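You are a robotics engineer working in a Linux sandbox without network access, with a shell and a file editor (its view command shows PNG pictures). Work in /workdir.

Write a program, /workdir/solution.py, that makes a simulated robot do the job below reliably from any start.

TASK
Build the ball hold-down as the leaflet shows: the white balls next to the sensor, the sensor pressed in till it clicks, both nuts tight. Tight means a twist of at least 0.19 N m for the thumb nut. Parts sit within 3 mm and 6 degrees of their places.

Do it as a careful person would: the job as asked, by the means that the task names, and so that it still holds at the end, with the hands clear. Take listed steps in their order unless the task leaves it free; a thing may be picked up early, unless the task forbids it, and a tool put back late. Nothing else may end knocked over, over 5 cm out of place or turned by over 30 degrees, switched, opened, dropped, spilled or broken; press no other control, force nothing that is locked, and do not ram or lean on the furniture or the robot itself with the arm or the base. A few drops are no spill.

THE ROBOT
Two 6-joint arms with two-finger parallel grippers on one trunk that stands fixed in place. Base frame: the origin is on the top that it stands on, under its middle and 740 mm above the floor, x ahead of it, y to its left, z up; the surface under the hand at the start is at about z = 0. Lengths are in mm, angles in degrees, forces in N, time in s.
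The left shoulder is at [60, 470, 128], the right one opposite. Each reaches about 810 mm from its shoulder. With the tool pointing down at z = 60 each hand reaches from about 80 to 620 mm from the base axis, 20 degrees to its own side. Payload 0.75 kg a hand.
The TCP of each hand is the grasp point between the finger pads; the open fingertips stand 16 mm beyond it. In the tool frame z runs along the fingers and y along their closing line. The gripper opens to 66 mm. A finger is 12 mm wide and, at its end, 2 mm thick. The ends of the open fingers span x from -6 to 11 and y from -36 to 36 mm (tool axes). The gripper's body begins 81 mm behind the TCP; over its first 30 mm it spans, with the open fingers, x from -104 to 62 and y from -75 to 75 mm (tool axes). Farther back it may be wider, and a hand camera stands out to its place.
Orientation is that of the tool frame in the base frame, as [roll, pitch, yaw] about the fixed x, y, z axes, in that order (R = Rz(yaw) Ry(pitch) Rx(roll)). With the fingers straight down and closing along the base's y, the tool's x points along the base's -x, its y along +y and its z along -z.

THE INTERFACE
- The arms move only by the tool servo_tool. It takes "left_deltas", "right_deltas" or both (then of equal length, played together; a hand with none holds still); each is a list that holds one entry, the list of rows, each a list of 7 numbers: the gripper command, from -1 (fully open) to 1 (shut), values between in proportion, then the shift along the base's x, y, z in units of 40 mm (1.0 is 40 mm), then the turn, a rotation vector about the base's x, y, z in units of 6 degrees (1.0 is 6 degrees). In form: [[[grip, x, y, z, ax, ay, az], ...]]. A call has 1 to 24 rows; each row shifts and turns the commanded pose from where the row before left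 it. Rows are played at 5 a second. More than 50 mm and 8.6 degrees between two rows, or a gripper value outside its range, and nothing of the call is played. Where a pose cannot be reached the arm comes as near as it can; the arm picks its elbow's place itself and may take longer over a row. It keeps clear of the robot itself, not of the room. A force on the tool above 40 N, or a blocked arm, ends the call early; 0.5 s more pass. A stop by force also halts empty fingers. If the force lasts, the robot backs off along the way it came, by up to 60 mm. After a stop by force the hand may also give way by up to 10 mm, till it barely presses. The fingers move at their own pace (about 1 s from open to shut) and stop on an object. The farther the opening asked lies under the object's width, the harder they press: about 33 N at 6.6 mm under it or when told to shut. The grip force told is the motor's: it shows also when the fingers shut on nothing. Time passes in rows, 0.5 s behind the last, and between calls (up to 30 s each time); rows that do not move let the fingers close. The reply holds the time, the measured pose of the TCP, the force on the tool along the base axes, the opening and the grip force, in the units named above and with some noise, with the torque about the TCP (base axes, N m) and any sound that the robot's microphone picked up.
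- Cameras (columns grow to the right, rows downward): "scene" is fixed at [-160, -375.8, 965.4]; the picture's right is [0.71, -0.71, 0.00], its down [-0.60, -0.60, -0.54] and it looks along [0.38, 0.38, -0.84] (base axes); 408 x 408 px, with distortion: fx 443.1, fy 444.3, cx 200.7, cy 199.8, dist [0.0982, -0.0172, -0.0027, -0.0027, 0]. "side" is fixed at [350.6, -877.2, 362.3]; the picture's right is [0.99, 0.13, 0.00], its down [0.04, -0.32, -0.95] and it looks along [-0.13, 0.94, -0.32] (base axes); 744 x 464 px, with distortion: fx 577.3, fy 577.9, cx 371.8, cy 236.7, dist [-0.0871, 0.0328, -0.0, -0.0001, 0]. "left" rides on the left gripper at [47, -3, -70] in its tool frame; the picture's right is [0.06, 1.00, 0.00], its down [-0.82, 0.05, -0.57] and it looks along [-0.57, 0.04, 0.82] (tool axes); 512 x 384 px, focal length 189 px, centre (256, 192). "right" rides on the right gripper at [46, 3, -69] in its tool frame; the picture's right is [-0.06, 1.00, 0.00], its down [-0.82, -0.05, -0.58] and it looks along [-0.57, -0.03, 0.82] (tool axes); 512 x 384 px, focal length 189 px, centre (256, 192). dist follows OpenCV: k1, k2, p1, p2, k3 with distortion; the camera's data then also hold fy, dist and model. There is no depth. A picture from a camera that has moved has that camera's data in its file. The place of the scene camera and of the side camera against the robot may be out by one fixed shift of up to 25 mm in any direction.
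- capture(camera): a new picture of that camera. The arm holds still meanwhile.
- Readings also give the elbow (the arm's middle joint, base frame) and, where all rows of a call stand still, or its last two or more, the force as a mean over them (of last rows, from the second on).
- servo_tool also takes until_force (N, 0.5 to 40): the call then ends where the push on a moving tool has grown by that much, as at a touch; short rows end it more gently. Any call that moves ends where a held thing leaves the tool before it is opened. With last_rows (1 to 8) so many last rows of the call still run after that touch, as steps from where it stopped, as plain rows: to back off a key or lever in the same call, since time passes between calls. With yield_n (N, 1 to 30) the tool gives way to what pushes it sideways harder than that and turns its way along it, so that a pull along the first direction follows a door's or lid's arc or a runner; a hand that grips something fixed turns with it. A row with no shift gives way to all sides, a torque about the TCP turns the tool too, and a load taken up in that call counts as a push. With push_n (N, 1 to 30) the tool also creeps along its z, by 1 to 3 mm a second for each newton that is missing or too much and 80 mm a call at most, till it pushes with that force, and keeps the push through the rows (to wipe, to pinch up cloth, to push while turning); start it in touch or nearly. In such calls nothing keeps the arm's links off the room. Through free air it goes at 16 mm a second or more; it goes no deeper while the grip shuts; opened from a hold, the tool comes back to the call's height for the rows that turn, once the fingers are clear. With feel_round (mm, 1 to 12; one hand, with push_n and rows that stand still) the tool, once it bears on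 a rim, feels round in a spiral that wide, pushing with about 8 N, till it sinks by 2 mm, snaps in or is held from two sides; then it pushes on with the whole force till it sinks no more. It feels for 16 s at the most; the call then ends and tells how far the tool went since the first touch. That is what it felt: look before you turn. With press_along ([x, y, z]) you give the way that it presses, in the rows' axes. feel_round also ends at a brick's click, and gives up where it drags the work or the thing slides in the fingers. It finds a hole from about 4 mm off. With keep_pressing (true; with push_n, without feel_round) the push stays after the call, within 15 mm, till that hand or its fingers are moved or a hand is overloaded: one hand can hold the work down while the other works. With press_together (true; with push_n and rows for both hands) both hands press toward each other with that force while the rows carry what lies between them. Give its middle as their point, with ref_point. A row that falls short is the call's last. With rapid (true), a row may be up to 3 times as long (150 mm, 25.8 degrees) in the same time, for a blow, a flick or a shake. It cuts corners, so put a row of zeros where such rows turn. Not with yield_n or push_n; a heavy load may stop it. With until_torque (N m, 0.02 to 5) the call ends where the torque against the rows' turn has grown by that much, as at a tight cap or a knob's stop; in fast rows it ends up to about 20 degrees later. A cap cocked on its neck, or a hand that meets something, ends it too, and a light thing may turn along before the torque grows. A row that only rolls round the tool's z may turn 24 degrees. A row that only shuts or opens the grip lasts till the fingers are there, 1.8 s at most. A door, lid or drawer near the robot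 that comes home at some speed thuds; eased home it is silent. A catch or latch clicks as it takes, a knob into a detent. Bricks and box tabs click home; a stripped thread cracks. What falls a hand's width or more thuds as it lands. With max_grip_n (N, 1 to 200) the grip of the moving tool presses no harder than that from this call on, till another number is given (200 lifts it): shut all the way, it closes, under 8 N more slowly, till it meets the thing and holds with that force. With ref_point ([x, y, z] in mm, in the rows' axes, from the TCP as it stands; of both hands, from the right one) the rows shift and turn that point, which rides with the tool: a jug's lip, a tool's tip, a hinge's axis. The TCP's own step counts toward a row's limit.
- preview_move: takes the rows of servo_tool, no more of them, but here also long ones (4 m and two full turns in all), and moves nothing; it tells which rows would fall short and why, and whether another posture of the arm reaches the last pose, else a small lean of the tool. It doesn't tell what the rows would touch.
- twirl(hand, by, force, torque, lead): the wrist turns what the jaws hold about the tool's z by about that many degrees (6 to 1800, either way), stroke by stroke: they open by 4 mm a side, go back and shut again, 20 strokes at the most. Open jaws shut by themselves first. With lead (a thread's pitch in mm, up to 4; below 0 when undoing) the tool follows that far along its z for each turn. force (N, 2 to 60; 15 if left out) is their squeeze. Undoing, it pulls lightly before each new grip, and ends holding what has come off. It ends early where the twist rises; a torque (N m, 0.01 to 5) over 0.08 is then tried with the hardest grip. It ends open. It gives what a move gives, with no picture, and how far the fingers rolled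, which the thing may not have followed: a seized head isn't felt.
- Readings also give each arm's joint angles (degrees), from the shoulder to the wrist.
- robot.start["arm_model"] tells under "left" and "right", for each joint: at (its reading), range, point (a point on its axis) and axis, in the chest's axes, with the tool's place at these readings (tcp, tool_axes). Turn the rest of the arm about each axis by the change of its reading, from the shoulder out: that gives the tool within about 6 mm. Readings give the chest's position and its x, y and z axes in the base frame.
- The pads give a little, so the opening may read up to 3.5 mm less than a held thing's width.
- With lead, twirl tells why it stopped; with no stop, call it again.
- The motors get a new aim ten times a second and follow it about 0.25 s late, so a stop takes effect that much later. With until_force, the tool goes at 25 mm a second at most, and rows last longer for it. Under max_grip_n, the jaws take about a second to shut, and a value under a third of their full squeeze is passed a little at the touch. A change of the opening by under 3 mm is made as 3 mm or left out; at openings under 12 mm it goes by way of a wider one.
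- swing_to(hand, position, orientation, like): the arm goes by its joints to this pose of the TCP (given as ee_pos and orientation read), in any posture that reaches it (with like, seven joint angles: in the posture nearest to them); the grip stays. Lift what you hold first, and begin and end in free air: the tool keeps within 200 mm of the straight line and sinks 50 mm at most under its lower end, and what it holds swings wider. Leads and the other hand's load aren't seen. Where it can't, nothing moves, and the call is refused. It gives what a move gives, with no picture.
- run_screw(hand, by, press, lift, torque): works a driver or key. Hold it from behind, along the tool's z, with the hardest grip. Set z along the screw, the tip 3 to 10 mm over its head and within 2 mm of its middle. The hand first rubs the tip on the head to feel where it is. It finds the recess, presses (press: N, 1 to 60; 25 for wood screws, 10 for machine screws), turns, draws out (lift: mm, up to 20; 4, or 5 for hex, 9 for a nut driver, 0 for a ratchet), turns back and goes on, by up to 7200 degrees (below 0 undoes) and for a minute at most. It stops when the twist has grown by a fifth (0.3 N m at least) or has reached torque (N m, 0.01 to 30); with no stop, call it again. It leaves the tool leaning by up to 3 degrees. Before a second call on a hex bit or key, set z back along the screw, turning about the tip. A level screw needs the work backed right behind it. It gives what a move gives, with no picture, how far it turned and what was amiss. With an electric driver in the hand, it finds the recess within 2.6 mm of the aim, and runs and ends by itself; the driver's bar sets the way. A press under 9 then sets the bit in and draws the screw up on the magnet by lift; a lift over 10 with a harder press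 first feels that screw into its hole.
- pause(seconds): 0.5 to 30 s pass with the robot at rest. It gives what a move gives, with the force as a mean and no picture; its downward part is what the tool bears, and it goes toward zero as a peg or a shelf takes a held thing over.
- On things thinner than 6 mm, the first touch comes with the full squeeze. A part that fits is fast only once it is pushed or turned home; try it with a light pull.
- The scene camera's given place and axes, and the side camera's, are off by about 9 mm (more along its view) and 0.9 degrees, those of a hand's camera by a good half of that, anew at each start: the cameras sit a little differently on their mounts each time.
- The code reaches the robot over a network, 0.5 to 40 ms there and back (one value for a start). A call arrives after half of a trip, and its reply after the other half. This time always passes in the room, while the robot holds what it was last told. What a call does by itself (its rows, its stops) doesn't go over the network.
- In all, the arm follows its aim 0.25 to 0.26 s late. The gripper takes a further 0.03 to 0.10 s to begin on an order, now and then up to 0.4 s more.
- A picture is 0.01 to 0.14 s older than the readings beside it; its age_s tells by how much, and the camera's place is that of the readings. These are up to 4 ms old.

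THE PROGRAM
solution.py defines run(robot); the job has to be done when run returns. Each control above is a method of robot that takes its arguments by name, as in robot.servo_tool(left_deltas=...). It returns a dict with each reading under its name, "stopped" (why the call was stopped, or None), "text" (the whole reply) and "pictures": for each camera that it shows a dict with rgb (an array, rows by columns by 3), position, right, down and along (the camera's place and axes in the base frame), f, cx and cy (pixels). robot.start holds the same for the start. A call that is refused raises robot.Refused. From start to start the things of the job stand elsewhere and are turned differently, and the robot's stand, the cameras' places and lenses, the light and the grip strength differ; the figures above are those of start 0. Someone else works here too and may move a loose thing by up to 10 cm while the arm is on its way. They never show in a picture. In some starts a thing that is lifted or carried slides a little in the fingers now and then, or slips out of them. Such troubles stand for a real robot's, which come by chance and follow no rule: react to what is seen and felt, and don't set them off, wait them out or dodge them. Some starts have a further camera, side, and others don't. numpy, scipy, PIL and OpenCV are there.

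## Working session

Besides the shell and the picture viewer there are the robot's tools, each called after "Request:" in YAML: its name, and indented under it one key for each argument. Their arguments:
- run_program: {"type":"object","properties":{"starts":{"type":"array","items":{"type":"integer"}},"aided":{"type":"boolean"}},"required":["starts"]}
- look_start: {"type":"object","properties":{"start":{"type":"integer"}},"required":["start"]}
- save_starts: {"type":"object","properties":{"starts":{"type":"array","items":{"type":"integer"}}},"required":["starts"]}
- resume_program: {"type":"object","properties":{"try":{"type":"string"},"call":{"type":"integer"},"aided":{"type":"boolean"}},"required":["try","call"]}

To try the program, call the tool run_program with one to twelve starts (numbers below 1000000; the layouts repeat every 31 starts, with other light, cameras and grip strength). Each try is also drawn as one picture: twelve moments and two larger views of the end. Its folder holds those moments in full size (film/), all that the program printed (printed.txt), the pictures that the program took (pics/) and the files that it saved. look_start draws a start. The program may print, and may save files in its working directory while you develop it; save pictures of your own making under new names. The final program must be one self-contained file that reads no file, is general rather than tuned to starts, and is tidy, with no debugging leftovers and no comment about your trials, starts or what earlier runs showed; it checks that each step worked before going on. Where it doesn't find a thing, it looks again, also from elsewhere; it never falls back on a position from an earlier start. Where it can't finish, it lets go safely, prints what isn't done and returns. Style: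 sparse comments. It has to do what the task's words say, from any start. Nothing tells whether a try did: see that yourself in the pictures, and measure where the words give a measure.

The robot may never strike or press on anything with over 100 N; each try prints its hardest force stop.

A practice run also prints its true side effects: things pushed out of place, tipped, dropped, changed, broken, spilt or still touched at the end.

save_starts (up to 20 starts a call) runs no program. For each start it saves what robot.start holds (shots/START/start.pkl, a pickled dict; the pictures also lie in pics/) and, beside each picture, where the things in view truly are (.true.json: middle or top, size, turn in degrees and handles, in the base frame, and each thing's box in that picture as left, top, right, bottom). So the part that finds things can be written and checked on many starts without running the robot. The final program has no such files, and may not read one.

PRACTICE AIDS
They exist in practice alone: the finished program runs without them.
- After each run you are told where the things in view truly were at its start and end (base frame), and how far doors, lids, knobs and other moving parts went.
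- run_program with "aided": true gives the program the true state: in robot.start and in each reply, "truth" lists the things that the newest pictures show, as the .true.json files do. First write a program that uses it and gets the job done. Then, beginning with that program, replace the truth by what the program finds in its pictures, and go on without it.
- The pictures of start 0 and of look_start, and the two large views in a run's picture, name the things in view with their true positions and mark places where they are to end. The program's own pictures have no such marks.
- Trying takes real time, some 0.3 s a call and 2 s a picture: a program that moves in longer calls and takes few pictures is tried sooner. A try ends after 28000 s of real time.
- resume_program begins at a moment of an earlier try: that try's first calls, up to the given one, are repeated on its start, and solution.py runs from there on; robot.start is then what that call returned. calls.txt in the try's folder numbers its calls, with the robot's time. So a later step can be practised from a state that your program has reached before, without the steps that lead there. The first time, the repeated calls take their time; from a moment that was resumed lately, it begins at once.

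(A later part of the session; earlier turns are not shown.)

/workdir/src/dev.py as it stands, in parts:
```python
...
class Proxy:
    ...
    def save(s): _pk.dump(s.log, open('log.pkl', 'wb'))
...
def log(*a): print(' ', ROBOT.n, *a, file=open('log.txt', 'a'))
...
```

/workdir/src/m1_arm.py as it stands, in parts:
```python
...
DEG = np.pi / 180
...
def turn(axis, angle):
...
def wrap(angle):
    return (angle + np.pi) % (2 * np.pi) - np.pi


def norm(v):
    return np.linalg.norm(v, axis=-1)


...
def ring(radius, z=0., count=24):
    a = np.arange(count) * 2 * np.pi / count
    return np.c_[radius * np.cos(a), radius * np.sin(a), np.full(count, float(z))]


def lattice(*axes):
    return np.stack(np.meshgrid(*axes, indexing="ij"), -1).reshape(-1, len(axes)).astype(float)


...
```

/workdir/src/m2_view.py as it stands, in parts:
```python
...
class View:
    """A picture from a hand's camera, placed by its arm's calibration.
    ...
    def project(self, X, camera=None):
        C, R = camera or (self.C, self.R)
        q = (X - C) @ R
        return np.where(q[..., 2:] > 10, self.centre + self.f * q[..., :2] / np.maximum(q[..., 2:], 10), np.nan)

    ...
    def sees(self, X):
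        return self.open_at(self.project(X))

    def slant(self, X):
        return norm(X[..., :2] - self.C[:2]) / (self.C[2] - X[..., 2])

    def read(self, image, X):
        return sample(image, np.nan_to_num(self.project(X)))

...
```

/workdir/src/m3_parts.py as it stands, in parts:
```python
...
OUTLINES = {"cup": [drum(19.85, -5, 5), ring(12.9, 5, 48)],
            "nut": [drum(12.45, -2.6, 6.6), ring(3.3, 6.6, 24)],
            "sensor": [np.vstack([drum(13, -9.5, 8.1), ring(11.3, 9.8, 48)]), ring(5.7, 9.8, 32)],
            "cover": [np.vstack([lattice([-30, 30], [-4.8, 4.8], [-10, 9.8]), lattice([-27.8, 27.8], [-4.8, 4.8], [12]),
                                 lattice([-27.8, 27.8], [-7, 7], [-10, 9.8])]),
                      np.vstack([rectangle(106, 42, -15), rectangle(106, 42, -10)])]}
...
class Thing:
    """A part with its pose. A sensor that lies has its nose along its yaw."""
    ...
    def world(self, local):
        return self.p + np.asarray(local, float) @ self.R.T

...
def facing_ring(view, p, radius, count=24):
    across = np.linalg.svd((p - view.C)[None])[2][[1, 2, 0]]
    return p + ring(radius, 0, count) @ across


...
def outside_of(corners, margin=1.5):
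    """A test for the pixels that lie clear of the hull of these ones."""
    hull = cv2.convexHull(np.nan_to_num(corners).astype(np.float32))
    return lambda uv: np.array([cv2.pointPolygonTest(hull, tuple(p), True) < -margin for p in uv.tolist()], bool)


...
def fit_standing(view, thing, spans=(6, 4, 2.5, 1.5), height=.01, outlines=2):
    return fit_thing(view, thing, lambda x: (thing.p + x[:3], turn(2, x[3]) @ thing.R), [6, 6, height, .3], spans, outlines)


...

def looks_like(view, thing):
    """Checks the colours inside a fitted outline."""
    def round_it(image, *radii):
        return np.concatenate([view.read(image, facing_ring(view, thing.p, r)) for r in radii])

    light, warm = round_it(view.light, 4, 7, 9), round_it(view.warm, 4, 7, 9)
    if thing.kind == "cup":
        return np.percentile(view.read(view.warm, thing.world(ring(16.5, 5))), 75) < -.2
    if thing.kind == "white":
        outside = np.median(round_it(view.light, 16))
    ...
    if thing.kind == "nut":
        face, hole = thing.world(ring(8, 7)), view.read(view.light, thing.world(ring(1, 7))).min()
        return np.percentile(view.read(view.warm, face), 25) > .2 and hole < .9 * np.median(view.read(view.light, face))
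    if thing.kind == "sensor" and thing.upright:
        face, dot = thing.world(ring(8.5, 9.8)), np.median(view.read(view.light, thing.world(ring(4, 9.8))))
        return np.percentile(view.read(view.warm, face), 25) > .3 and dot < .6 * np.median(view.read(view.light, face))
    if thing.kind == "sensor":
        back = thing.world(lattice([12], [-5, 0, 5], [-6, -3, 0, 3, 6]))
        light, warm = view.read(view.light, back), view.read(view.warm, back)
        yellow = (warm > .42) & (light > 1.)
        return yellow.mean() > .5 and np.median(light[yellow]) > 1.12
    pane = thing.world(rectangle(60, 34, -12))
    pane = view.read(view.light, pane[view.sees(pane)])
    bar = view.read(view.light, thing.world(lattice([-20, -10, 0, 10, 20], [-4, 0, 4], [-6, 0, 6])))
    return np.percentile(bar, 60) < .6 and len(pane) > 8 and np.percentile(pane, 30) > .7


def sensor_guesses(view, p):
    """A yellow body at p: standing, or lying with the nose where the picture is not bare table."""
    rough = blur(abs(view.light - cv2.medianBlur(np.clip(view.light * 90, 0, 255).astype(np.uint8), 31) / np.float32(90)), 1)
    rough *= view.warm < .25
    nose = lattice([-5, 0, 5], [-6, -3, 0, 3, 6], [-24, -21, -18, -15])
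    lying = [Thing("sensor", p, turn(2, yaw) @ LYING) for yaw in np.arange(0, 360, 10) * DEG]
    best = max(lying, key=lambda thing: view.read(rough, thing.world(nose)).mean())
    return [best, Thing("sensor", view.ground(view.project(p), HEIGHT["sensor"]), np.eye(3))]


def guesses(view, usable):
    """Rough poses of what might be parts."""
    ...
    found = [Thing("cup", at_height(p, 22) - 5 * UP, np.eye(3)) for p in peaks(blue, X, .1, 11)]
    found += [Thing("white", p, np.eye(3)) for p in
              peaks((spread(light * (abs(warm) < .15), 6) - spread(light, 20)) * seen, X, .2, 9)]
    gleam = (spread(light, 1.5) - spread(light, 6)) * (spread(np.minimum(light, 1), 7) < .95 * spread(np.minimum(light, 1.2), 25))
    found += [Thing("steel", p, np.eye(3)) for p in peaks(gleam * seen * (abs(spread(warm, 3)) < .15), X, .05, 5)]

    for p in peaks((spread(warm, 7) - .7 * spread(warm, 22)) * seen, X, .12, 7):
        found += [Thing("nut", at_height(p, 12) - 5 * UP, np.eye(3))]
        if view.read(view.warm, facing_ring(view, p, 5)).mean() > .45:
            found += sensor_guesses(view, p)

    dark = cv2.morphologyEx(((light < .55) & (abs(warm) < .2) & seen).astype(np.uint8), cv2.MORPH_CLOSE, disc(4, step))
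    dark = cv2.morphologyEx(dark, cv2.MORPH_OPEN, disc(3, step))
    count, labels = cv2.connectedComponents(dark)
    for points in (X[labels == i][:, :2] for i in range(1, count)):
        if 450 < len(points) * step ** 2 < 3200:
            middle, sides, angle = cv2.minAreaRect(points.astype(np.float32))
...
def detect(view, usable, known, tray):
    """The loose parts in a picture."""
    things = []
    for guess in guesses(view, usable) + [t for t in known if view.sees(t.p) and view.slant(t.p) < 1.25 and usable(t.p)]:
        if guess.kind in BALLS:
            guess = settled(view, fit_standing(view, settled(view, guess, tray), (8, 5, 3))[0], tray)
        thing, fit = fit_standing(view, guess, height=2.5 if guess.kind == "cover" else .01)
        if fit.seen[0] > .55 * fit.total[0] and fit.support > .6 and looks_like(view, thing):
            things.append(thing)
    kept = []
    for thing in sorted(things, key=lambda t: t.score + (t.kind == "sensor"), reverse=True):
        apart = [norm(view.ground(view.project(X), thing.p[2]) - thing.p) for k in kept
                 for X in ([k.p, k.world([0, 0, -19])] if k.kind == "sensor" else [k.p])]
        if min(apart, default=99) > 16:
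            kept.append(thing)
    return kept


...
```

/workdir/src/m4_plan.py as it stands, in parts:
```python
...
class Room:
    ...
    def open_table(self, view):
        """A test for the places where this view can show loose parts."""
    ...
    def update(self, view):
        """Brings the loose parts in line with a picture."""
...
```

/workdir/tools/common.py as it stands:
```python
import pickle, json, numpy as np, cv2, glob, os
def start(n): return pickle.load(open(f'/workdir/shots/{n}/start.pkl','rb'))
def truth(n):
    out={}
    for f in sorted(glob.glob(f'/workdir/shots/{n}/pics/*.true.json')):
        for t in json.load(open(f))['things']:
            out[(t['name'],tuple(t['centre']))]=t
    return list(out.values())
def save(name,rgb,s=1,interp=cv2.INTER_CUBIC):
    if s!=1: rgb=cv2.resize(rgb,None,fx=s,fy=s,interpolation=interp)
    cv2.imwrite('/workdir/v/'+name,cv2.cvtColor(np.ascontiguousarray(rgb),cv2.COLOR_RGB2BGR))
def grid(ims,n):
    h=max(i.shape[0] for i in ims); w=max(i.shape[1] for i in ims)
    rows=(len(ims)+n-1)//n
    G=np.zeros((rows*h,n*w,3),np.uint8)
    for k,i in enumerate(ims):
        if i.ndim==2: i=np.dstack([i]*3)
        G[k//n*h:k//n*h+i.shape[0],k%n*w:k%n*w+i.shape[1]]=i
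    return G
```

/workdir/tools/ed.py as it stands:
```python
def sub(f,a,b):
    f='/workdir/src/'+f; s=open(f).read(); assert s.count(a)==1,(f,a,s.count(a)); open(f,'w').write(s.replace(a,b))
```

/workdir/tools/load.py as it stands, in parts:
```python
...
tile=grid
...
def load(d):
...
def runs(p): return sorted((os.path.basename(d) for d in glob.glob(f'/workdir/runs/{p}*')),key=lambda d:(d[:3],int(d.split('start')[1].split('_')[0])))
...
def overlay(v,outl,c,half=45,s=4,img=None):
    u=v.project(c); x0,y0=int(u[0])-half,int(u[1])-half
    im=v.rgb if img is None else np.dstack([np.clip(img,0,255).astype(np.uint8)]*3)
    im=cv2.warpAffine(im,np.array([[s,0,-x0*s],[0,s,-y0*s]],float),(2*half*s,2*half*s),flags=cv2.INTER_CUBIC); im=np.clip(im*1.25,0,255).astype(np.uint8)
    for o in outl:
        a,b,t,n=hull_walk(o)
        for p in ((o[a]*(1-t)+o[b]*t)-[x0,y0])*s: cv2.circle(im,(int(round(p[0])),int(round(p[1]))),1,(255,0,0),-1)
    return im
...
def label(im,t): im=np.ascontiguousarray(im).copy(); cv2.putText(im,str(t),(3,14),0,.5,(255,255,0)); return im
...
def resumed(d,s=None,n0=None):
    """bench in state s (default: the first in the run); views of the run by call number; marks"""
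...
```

```bash
cd /workdir/tools; cat > /tmp/e.py <<'E'
from ed import sub
sub('m3_parts.py','''def looks_like(view, thing):
''','''def ends_show(view, sensor):
    """Above zero where the picture has the streaky steel nose, or the cap's dark dot, as this lying pose has them."""
    out = (view.C - sensor.p) @ sensor.R
    angles, depths = lattice(np.arctan2(out[1], out[0]) + np.linspace(-1.1, 1.1, 9), np.arange(-26, -11, 2)).T
    nose = sensor.world(np.c_[9 * np.cos(angles), 9 * np.sin(angles), depths])
    clear = outside_of(view.project(sensor.world(OUTLINES["sensor"][0])), 1)
    nose = nose[view.sees(nose) & (out[2] < 0 or clear(view.project(nose)))]
    signs = [-1.]
    if len(nose) > 8:
        signs.append(np.log(view.read(view.light, nose) + .1).std() - 2 * (view.read(view.warm, nose) > .3).mean() - .2)
    if out[2] > .3 * norm(out):
        dot, cap = (np.median(view.read(view.light, sensor.world(ring(radius, 9.8)))) for radius in (3.5, 8.5))
        signs.append(.35 - .5 * dot / (cap + .01))
    return max(signs)


def end_for_end(thing):
    return replace(thing, R=turn(2, np.pi) @ thing.R)


def looks_like(view, thing):
''')
sub('m3_parts.py','''        light, warm = view.read(view.light, back), view.read(view.warm, back)
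        yellow = (warm > .42) & (light > 1.)
        return yellow.mean() > .5 and np.median(light[yellow]) > 1.12
''','''        yellow = (view.read(view.warm, back) > .37) & (view.read(view.light, back) > .9)
        return yellow.mean() > .5 and ends_show(view, thing) > max(0., ends_show(view, end_for_end(thing)))
''')
sub('m3_parts.py','''    return [best, Thing("sensor",''','''    return [best, end_for_end(best), Thing("sensor",''')
sub('m3_parts.py','''facing_ring(view, p, 5)).mean() > .45:''','''facing_ring(view, p, 5)).mean() > .4:''')
E
PYTHONPATH=. python /tmp/e.py
cat > sens2.py <<'E'
from load import *
D=pickle.load(open('/workdir/v/sens.pkl','rb')); ok=miss=bad=0; ims=[]
for d,n,vv,p,y in D:
    if d=='033_start3' and n>290: continue
    v=View.__new__(View); vars(v).update(vv)
    th=[t for t in detect(v,lambda X:norm((X-p)[...,:2])<150,[],None) if t.kind=='sensor']
    good=[t for t in th if norm(t.p-p)<10 and not t.upright and abs(wrap(t.yaw-y))<.35]
    ok+=bool(good); miss+=not good; bad+=len(th)-len(good)
    if not good or len(th)>1:
        print(d,n,[(t.p-p,t.upright,round(wrap(t.yaw-y)/DEG)) for t in th]); ims.append(label(overlay(v,[],p,50,2),f'{d[1:3]}{d[9:]} {n}'))
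print(ok,miss,bad); save('a.png',tile(ims,7))
E
time python sens2.py
```

```text
033_start3 183 []
033_start3 189 []
033_start3 281 []
034_start3 248 []
034_start5 180 []
036_start2 144 []
036_start3 265 []
036_start4 39 []
036_start5 216 []
036_start6 202 []
61 10 0
real	0m32.940s
user	0m31.177s
sys	0m1.054s
```

View /workdir/v/a.png

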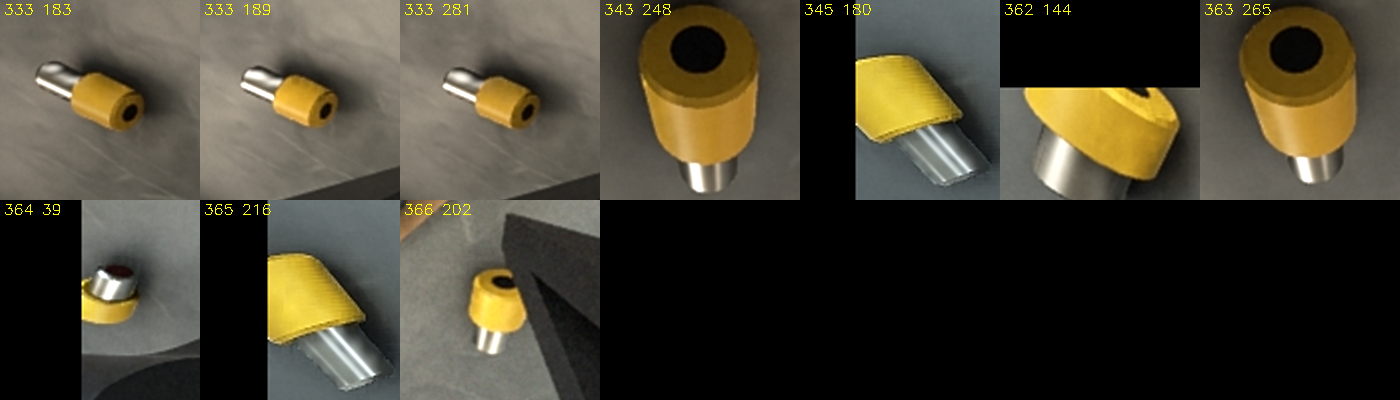

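```bash
cd /workdir/tools; cat > /tmp/t.py <<'E'
from load import *
D=pickle.load(open('/workdir/v/sens.pkl','rb'))
for d,n,vv,p,y in D:
    if (d,n) not in [('033_start3',183),('033_start3',281),('036_start3',265),('034_start3',248)]: continue
    v=View.__new__(View); vars(v).update(vv)
    print(d,n,p,y/DEG,v.slant(p))
    for g in guesses(v,lambda X:norm((X-p)[...,:2])<150):
        if norm(g.p-p)<30:
            t,f=fit_standing(v,g); back = t.world(lattice([12], [-5, 0, 5], [-6, -3, 0, 3, 6]))
            print('  ',g.kind,g.upright,g.p-p,round(g.yaw/DEG),'->',t.p-p,round(t.yaw/DEG),'sup %.2f'%f.support,f.seen,f.total,looks_like(v,t),np.percentile(v.read(v.warm,back),[25,50]),np.percentile(v.read(v.light,back),[25,50]),ends_show(v,t) if g.kind=='sensor' else '')
E
PYTHONPATH=. python /tmp/t.py
```

```text
Traceback (most recent call last):
  File "/tmp/t.py", line 1, in <module>
    from load import *
  File "/workdir/tools/load.py", line 1, in <module>
    from common import *
  File "/workdir/tools/common.py", line 1, in <module>
    import pickle, json, numpy as np, cv2, glob, os
ModuleNotFoundError: No module named 'cv2'
```

```bash
cd /workdir/tools; cp /tmp/t.py t.py; python t.py
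```

```text
033_start3 183 [ 421.26 -419.7    13.  ] -77.39234142922889 1.0773863947362605
   steel True [-17.62 -18.8    0.  ] 0 -> [-20.71 -16.18   0.  ] 0 sup 0.18 [38] [38] True [0.   0.01] [0.39 0.64] 
   steel True [ 2.38 19.2   0.  ] 0 -> [-6.1  24.42  0.  ] 0 sup 0.19 [31] [31] True [0.01 0.01] [0.64 0.66] 
   nut True [-4.7  2.7 -6. ] 0 -> [-2.36  3.86 -6.  ] -12 sup 0.22 [35 24] [35 24] False [0.46 0.55] [0.75 1.17] 
   sensor False [-5.62  3.2   0.  ] -80 -> [-1.6   3.81 -0.  ] -82 sup 1.00 [41  0] [41  0] False [0.35 0.36] [1.14 1.24] 0.2973024
   sensor False [-5.62  3.2   0.  ] 100 -> [-1.66  3.26 -0.  ] 101 sup 0.97 [31  0] [41  0] False [0.36 0.37] [1.14 1.24] -0.5624451027976143
   sensor True [-19.41  10.76  15.  ] 0 -> [-19.75  12.96  15.  ] -3 sup 0.25 [45 24] [45 24] False [0.41 0.47] [0.64 1.15] -0.06429987847805024
033_start3 281 [ 421.26 -419.7    13.  ] -77.39234142922889 1.0641784093626694
   white True [ 10.72 -24.03   0.  ] 0 -> [ 11.69 -26.19   0.  ] 0 sup 0.12 [34] [34] False [0.01 0.01] [1.01 1.04] 
   steel True [-19.28 -20.03   0.  ] 0 -> [-22.72 -13.28   0.  ] 0 sup 0.21 [33] [33] True [0.01 0.02] [0.4  0.66] 
   nut True [-2.33  3.54 -6.  ] 0 -> [ 5.1  -0.94 -6.  ] -6 sup 0.29 [31 24] [31 24] False [0.36 0.39] [1.08 1.17] 
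   sensor False [-3.28  3.97  0.  ] -80 -> [-1.52  3.69 -0.  ] -80 sup 0.97 [37  0] [37  0] False [0.34 0.36] [1.17 1.18] 0.28083467
   sensor False [-3.28  3.97  0.  ] 100 -> [-1.4   3.13 -0.  ] 100 sup 0.86 [29  0] [37  0] False [0.34 0.35] [1.17 1.18] -0.4816565566592746
   sensor True [-17.56  10.38  15.  ] 0 -> [-19.76  11.34  15.  ] 1 sup 0.23 [40 24] [40 24] False [0.42 0.45] [0.57 1.14] -0.05363495349884034
034_start3 248 [ 421.81 -418.98   13.  ] -76.69750905576895 1.0374878400432044
   steel True [ 4.93 24.27  0.  ] 0 -> [ 4.51 22.45  0.  ] 0 sup 0.09 [54] [100] True [0.02 0.03] [0.86 0.89] 
   nut True [ 1.26 -0.72 -6.  ] 0 -> [ 1.11  2.71 -6.  ] 1 sup 0.15 [79 24] [79 24] True [0.32 0.45] [0.65 0.72] 
   sensor False [0.93 0.27 0.  ] -90 -> [-0.12  2.71 -0.  ] -80 sup 0.48 [94 33] [94 33] True [0.37 0.51] [1.42 1.44] 0.30875137
   sensor False [0.93 0.27 0.  ] 90 -> [-0.18  3.38 -0.  ] 97 sup 0.49 [71  0] [96  0] False [0.39 0.52] [1.41 1.44] -0.5998362387436025
   sensor True [-3.93 15.06 15.  ] 0 -> [-0.25  6.95 15.  ] -18 sup 0.12 [100  29] [100  29] False [-0.01 -0.01] [0.86 0.92] -0.1586717
036_start3 265 [ 421.27 -419.23   13.  ] -77.09639917287812 1.088838515182576
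   steel True [ 1.46 29.9   0.  ] 0 -> [-1.13 27.87  0.  ] 0 sup 0.05 [55] [106] False [0.02 0.02] [0.77 0.82] 
   nut True [ 1.71  0.86 -6.  ] 0 -> [ 1.24  3.76 -6.  ] -28 sup 0.22 [76 24] [76 24] True [0.5  0.57] [0.77 0.89] 
   sensor False [1.46 1.9  0.  ] -80 -> [ 0.62  3.59 -0.  ] -79 sup 0.56 [90 32] [90 32] True [0.34 0.53] [1.43 1.48] 0.29787076
   sensor False [1.46 1.9  0.  ] 100 -> [ 0.37  4.38 -0.  ] 96 sup 0.51 [68  0] [92  0] False [0.36 0.53] [1.42 1.47] -0.6504955278502569
   sensor True [-2.3  17.48 15.  ] 0 -> [-0.48 14.29 15.  ] 12 sup 0.12 [106  31] [106  31] False [0.   0.01] [0.69 0.77] 0.03646108806133269
```

```bash
cd /workdir/tools; python - <<'E'
from ed import sub
sub('m3_parts.py','(view.read(view.warm, back) > .37)','(view.read(view.warm, back) > .31)')
E
(python sens2.py > /tmp/s2.txt; cp ../v/a.png ../v/b.png) & python det2.py 036 24; wait; cat /tmp/s2.txt
```

```text
{'steel': [144, 4, 0], 'white': [88, 0, 0], 'nut': [89, 7, 0], 'cup': [272, 5, 0], 'sensor': [14, 0, 4], 'cover': [13, 0, 0]} Counter({('nut', ''): 6, ('cup', 'S'): 5, ('steel', 'L'): 3, ('nut', 'S'): 1, ('steel', 'S'): 1})
034_start3 248 []
034_start5 180 []
036_start2 144 []
036_start3 265 []
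036_start4 39 []
036_start5 216 []
036_start6 202 []
64 7 0
```

View /workdir/v/a.png

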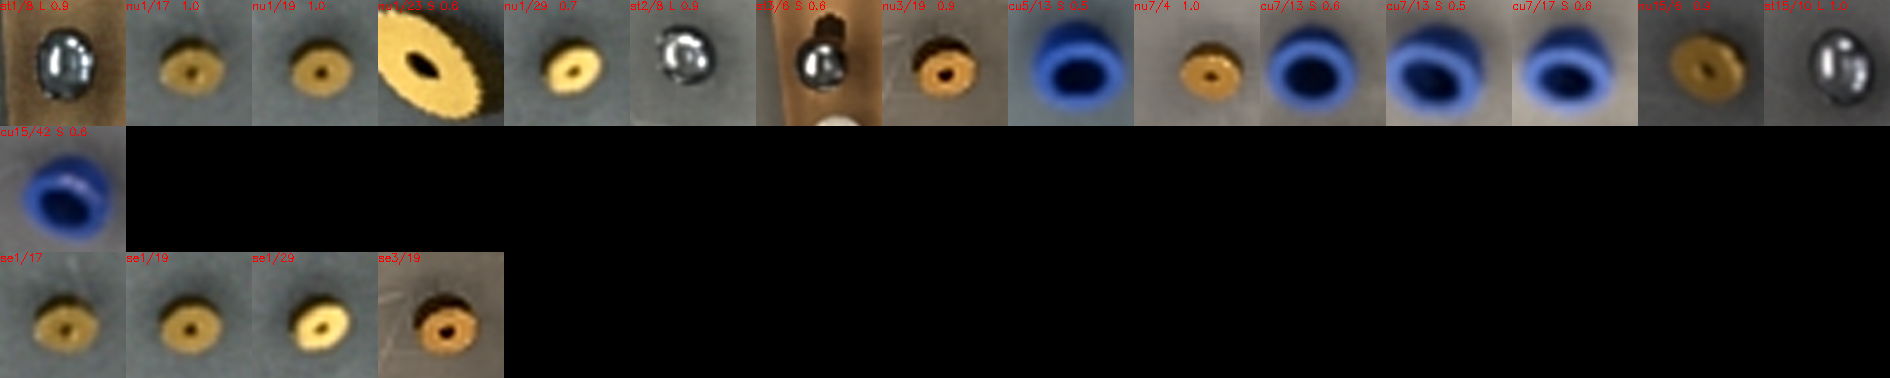

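```bash
cd /workdir/tools; cat > t.py <<'E'
from load import *
for d,ns in (('036_start1',(17,19,29)),('036_start3',(19,))):
  b=resumed(d)
  for n in ns:
    v=b.V[n]; us=b.room.open_table(v)
    s=[t for t in detect(v,us,[],None) if t.kind=='sensor']
    for g in guesses(v,us):
        if g.kind in('nut','sensor') and any(norm(g.p-x.p)<30 for x in s):
            t,f=fit_standing(v,g); back = t.world(lattice([12], [-5, 0, 5], [-6, -3, 0, 3, 6]))
            print(d,n,g.kind,g.upright,round(g.yaw/DEG),'->',t.p,round(t.yaw/DEG),'sup %.2f'%f.support,f.matched,f.seen,f.total,looks_like(v,t),np.percentile(v.read(v.warm,back),[25,50]),np.percentile(v.read(v.light,back),[25,50]),ends_show(v,t) if g.kind=='sensor' else '')
E
python t.py
```

```text
036_start1 17 nut True 0 -> [373.16 -74.17   7.  ] 3 sup 1.00 [24. 23.] [24 23] [24 23] True [0.21 0.29] [0.77 0.97] 
036_start1 17 sensor False 120 -> [369.48 -66.32  13.  ] 117 sup 0.80 [12.  0.] [15  0] [24  0] False [0.38 0.43] [1.   1.02] -0.42523853182792665
036_start1 17 sensor False -60 -> [370.58 -66.62  13.  ] -73 sup 0.71 [13. 21.] [24 24] [24 24] True [0.38 0.43] [0.95 1.02] 0.07820183
036_start1 17 sensor True 0 -> [364.52 -51.55  28.  ] -5 sup 0.27 [9. 4.] [24 24] [24 24] False [0.19 0.32] [0.67 0.97] -0.062421054
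036_start1 19 nut True 0 -> [ 365.01 -152.4     7.  ] 5 sup 0.98 [23. 23.] [24 23] [24 23] True [0.23 0.28] [0.64 0.84] 
036_start1 19 sensor False 90 -> [ 363.42 -145.54   13.  ] 99 sup 0.73 [11.  0.] [15  0] [24  0] False [0.39 0.42] [0.82 1.  ] -0.40281637873914505
036_start1 19 sensor False -90 -> [ 363.44 -145.76   13.  ] -79 sup 0.60 [10. 19.] [24 24] [24 24] True [0.39 0.42] [0.84 1.  ] 0.06781694
036_start1 19 sensor True 0 -> [ 357.51 -132.53   28.  ] -8 sup 0.25 [10.  2.] [24 24] [24 24] False [0.17 0.3 ] [0.53 0.92] -0.060943395
036_start1 29 nut True 0 -> [ 364.81 -151.24    7.  ] -4 sup 0.74 [12. 23.] [24 23] [24 23] True [0.28 0.3 ] [1.18 1.62] 
036_start1 29 sensor False 120 -> [ 360.32 -142.61   13.  ] 115 sup 0.79 [11.  0.] [14  0] [24  0] False [0.31 0.36] [1.51 1.65] -0.5014352222283682
036_start1 29 sensor False -60 -> [ 361.18 -144.1    13.  ] -60 sup 0.60 [ 8. 21.] [24 24] [24 24] True [0.29 0.35] [1.41 1.59] 0.04796487
036_start1 29 sensor True 0 -> [ 351.22 -128.39   28.  ] -10 sup 0.27 [9. 4.] [24 24] [24 24] False [0.22 0.3 ] [0.82 1.64] -0.053239703
036_start3 19 nut True 0 -> [ 374.48 -198.79    7.  ] -1 sup 0.87 [18. 23.] [24 23] [24 23] True [0.27 0.29] [0.73 0.83] 
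036_start3 19 sensor False 120 -> [ 371.25 -190.48   13.  ] 113 sup 0.80 [12.  0.] [15  0] [24  0] False [0.35 0.37] [0.99 1.06] -0.41463621324963046
036_start3 19 sensor False -60 -> [ 372.   -191.59   13.  ] -70 sup 0.65 [12. 19.] [24 24] [24 24] True [0.32 0.36] [0.94 1.04] 0.16692063
036_start3 19 sensor True 0 -> [ 366.56 -175.83   28.  ] -1 sup 0.38 [11.  7.] [24 24] [24 24] False [0.14 0.29] [0.62 0.65] -0.028279632
```

```bash
cd /workdir/tools; python - <<'E'
from ed import sub
sub('m3_parts.py','''        if fit.seen[0] > .55 * fit.total[0] and fit.support > .6 and looks_like(view, thing):
''','''        least = .75 if thing.kind == "sensor" else .6
        if fit.seen[0] > .55 * fit.total[0] and fit.support > least and looks_like(view, thing):
''')
sub('m3_parts.py','''t.score + (t.kind == "sensor"), reverse''','''t.score + .2 * (t.kind == "sensor"), reverse''')
E
(python sens2.py > /tmp/s2.txt; python det2.py 034 24 >> /tmp/s2.txt) & python det2.py 036 24; wait; cat /tmp/s2.txt; cd ..; grep -h "stroke" runs/036_start2/log.txt | head -24;  grep -h "twists" runs/036_start2/log.txt | head -24
```

```text
{'steel': [144, 4, 0], 'white': [88, 0, 0], 'nut': [95, 1, 0], 'cup': [272, 5, 0], 'sensor': [12, 0, 0], 'cover': [13, 0, 0]} Counter({('cup', 'S'): 5, ('steel', 'L'): 3, ('nut', 'S'): 1, ('steel', 'S'): 1})
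034_start3 248 []
034_start5 180 []
036_start2 144 []
036_start3 265 []
036_start4 39 []
036_start5 216 []
036_start6 202 []
64 7 0
{'steel': [111, 3, 5], 'white': [70, 0, 0], 'nut': [81, 2, 0], 'sensor': [9, 0, 0], 'cup': [220, 2, 0], 'cover': [10, 0, 0]} Counter({('steel', 'L'): 2, ('cup', 'S'): 2, ('nut', 'SL'): 1, ('steel', ''): 1, ('nut', 'S'): 1})
  357 stroke left -150..-121 z 58.2 [-0.4 -0.1  0.2] T -0.04 24.8 [281 12 31 y86 t0]
  375 stroke left -150..-100 z 58.2 [-1.2 -0.  -0.1] T -0.03 24.8 [281 12 31 y86 t0]
  396 stroke left -150..149 z 58.1 [ 0.5  0.6 -0.6] T 0.06 24.8 [281 12 31 y86 t0]
  405 stroke left -150..149 z 57.4 [ 1.1  0.5 -0.2] T 0.04 25.2 [281 11 31 y86 t0]
  414 stroke left -150..149 z 56.5 [ 0.9  0.6 -2. ] T 0.05 24.8 [281 11 31 y86 t0]
  420 stroke left -150..-119 z 55.8 [-0.5 -0.3 -0.2] T -0.02 24.8 [281 11 31 y86 t0]
  442 stroke left -150..149 z 55.6 [ 1.3  0.6 -0.7] T 0.04 24.8 [281 11 31 y86 t0]
  450 stroke left -150..149 z 54.7 [ 0.6  0.5 -0.1] T 0.06 24.8 [281 11 31 y86 t0]
  458 stroke left -150..149 z 54.7 [ 0.8  0.6 -0.1] T 0.05 24.8 [281 11 31 y86 t0]
  465 stroke left -150..-144 z 54.6 [-0.3 -0.   1.3] T -0.06 25.2 [281 11 31 y86 t0]
  485 stroke left -150..68 z 55.2 [-0.5  1.1 -0. ] T -0.18 24.8 [281 11 31 y86 t0]
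  548 stroke right -150..150 z 57.3 [-1.8  0.2 -0.9] T 0.04 25.2 [280 11 31 y86 t0]
  556 stroke right -150..150 z 56.4 [-0.3  0.4  0.1] T 0.05 24.5 [280 11 31 y86 t0]
  570 stroke right -150..149 z 55.5 [-1.9 -0.3 -1.1] T 0.04 24.5 [280 10 31 y86 t0]
  580 stroke right -150..149 z 54.5 [-1.4  0.4  0.6] T 0.01 25.2 [279 10 31 y85 t0]
  590 stroke right -150..150 z 53.6 [-0.7  0.1 -0.1] T 0.03 24.8 [279 10 31 y85 t0]
  602 stroke right -150..149 z 52.9 [ 0.  -0.   0.6] T 0.05 24.5 [279 10 31 y85 t0]
  609 stroke right -150..-136 z 52.0 [-0.6 -0.  -0.9] T -0.05 25.2 [279 10 31 y85 t0]
  633 stroke right -150..-75 z 52.0 [-0.6  0.6 -0.9] T 0.03 24.8 [279 10 31 y85 t0]
  657 stroke right -150..110 z 52.0 [-1.5  0.5 -0.4] T -0.09 24.8 [279 10 31 y85 t0]
  369 twists 0.06 0.04 0.04 0.06 0.05 best 0.058 [286 86 58 y-105 t0] [274 -102 58 y48 t0]
  386 twists 0.02 0.06 -0.00 0.01 0.03 best 0.040 [286 86 58 y-169 t0] [274 -102 58 y48 t0]
  431 twists -0.01 0.03 0.04 0.01 -0.00 best 0.033 [286 86 55 y-30 t0] [274 -102 58 y48 t0]
  477 twists 0.01 0.05 0.01 0.04 0.06 best 0.048 [285 86 53 y137 t0] [274 -102 58 y48 t0]
  503 twists 0.15 0.11 0.12 0.13 0.18 0.22 0.23 0.23 0.16 0.17 0.16 0.18 best 0.230 [286 86 52 y-79 t0] [274 -102 58 y48 t0]
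  518 twists 0.14 0.10 0.13 0.21 0.21 0.23 0.22 0.14 0.14 best 0.227 [285 86 52 y-80 t0] [274 -102 58 y48 t0]
  534 twists 0.11 0.17 0.24 0.18 0.22 0.17 0.17 0.19 0.17 0.21 0.28 0.24 best 0.261 [285 86 52 y-82 t0] [274 -102 58 y48 t0]
  623 twists 0.00 0.01 0.04 0.02 0.03 best 0.028 [285 84 52 y-83 t0] [269 -103 53 y26 t0]
  646 twists -0.03 0.04 0.03 -0.03 0.02 best 0.036 [285 84 52 y-83 t0] [269 -103 53 y-63 t0]
  669 twists 0.19 0.20 0.23 0.26 0.29 0.22 0.18 best 0.274 [285 84 52 y-84 t0] [269 -104 52 y29 t0]
```

```bash
cd /workdir/tools; cat > t.py <<'E'
from load import *
import collections
T=[];S=collections.Counter()
for d in runs('036'):
    L=pickle.load(open(f'/workdir/runs/{d}/log.pkl','rb')); prev=None; t=[]
    for nm,k,rep in L:
        if nm=='servo_tool':
            h='left' if 'left_deltas' in k else 'right'
            R=Rotation.from_euler("xyz", rep[h+"_orientation"], degrees=True).as_matrix(); tw=-np.array(rep[h+'_ft_torque'])@R[:,2]
            if 'until_torque' in k:
                S[bool(prev),bool(rep['stopped'])]+=1
                if not rep['stopped']: t.append(tw)
            prev='until_torque' in k
    if t: print(d,len(t),np.percentile(t,[5,50,95,100]).round(3))
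print(S)
E
python t.py; python det2.py 034 24
```

```text
036_start1 55 [0.02 0.05 0.09 0.12]
036_start2 53 [0.01 0.05 0.09 0.09]
036_start3 52 [0.02 0.06 0.09 0.11]
036_start4 56 [0.02 0.05 0.09 0.22]
036_start5 52 [0.02 0.06 0.1  0.16]
036_start6 49 [0.04 0.06 0.1  0.17]
036_start7 54 [0.02 0.06 0.1  0.11]
Counter({(True, False): 273, (False, False): 98, (False, True): 48, (True, True): 9})
{'steel': [111, 3, 5], 'white': [70, 0, 0], 'nut': [81, 2, 0], 'sensor': [9, 0, 0], 'cup': [220, 2, 0], 'cover': [10, 0, 0]} Counter({('steel', 'L'): 2, ('cup', 'S'): 2, ('nut', 'SL'): 1, ('steel', ''): 1, ('nut', 'S'): 1})
```

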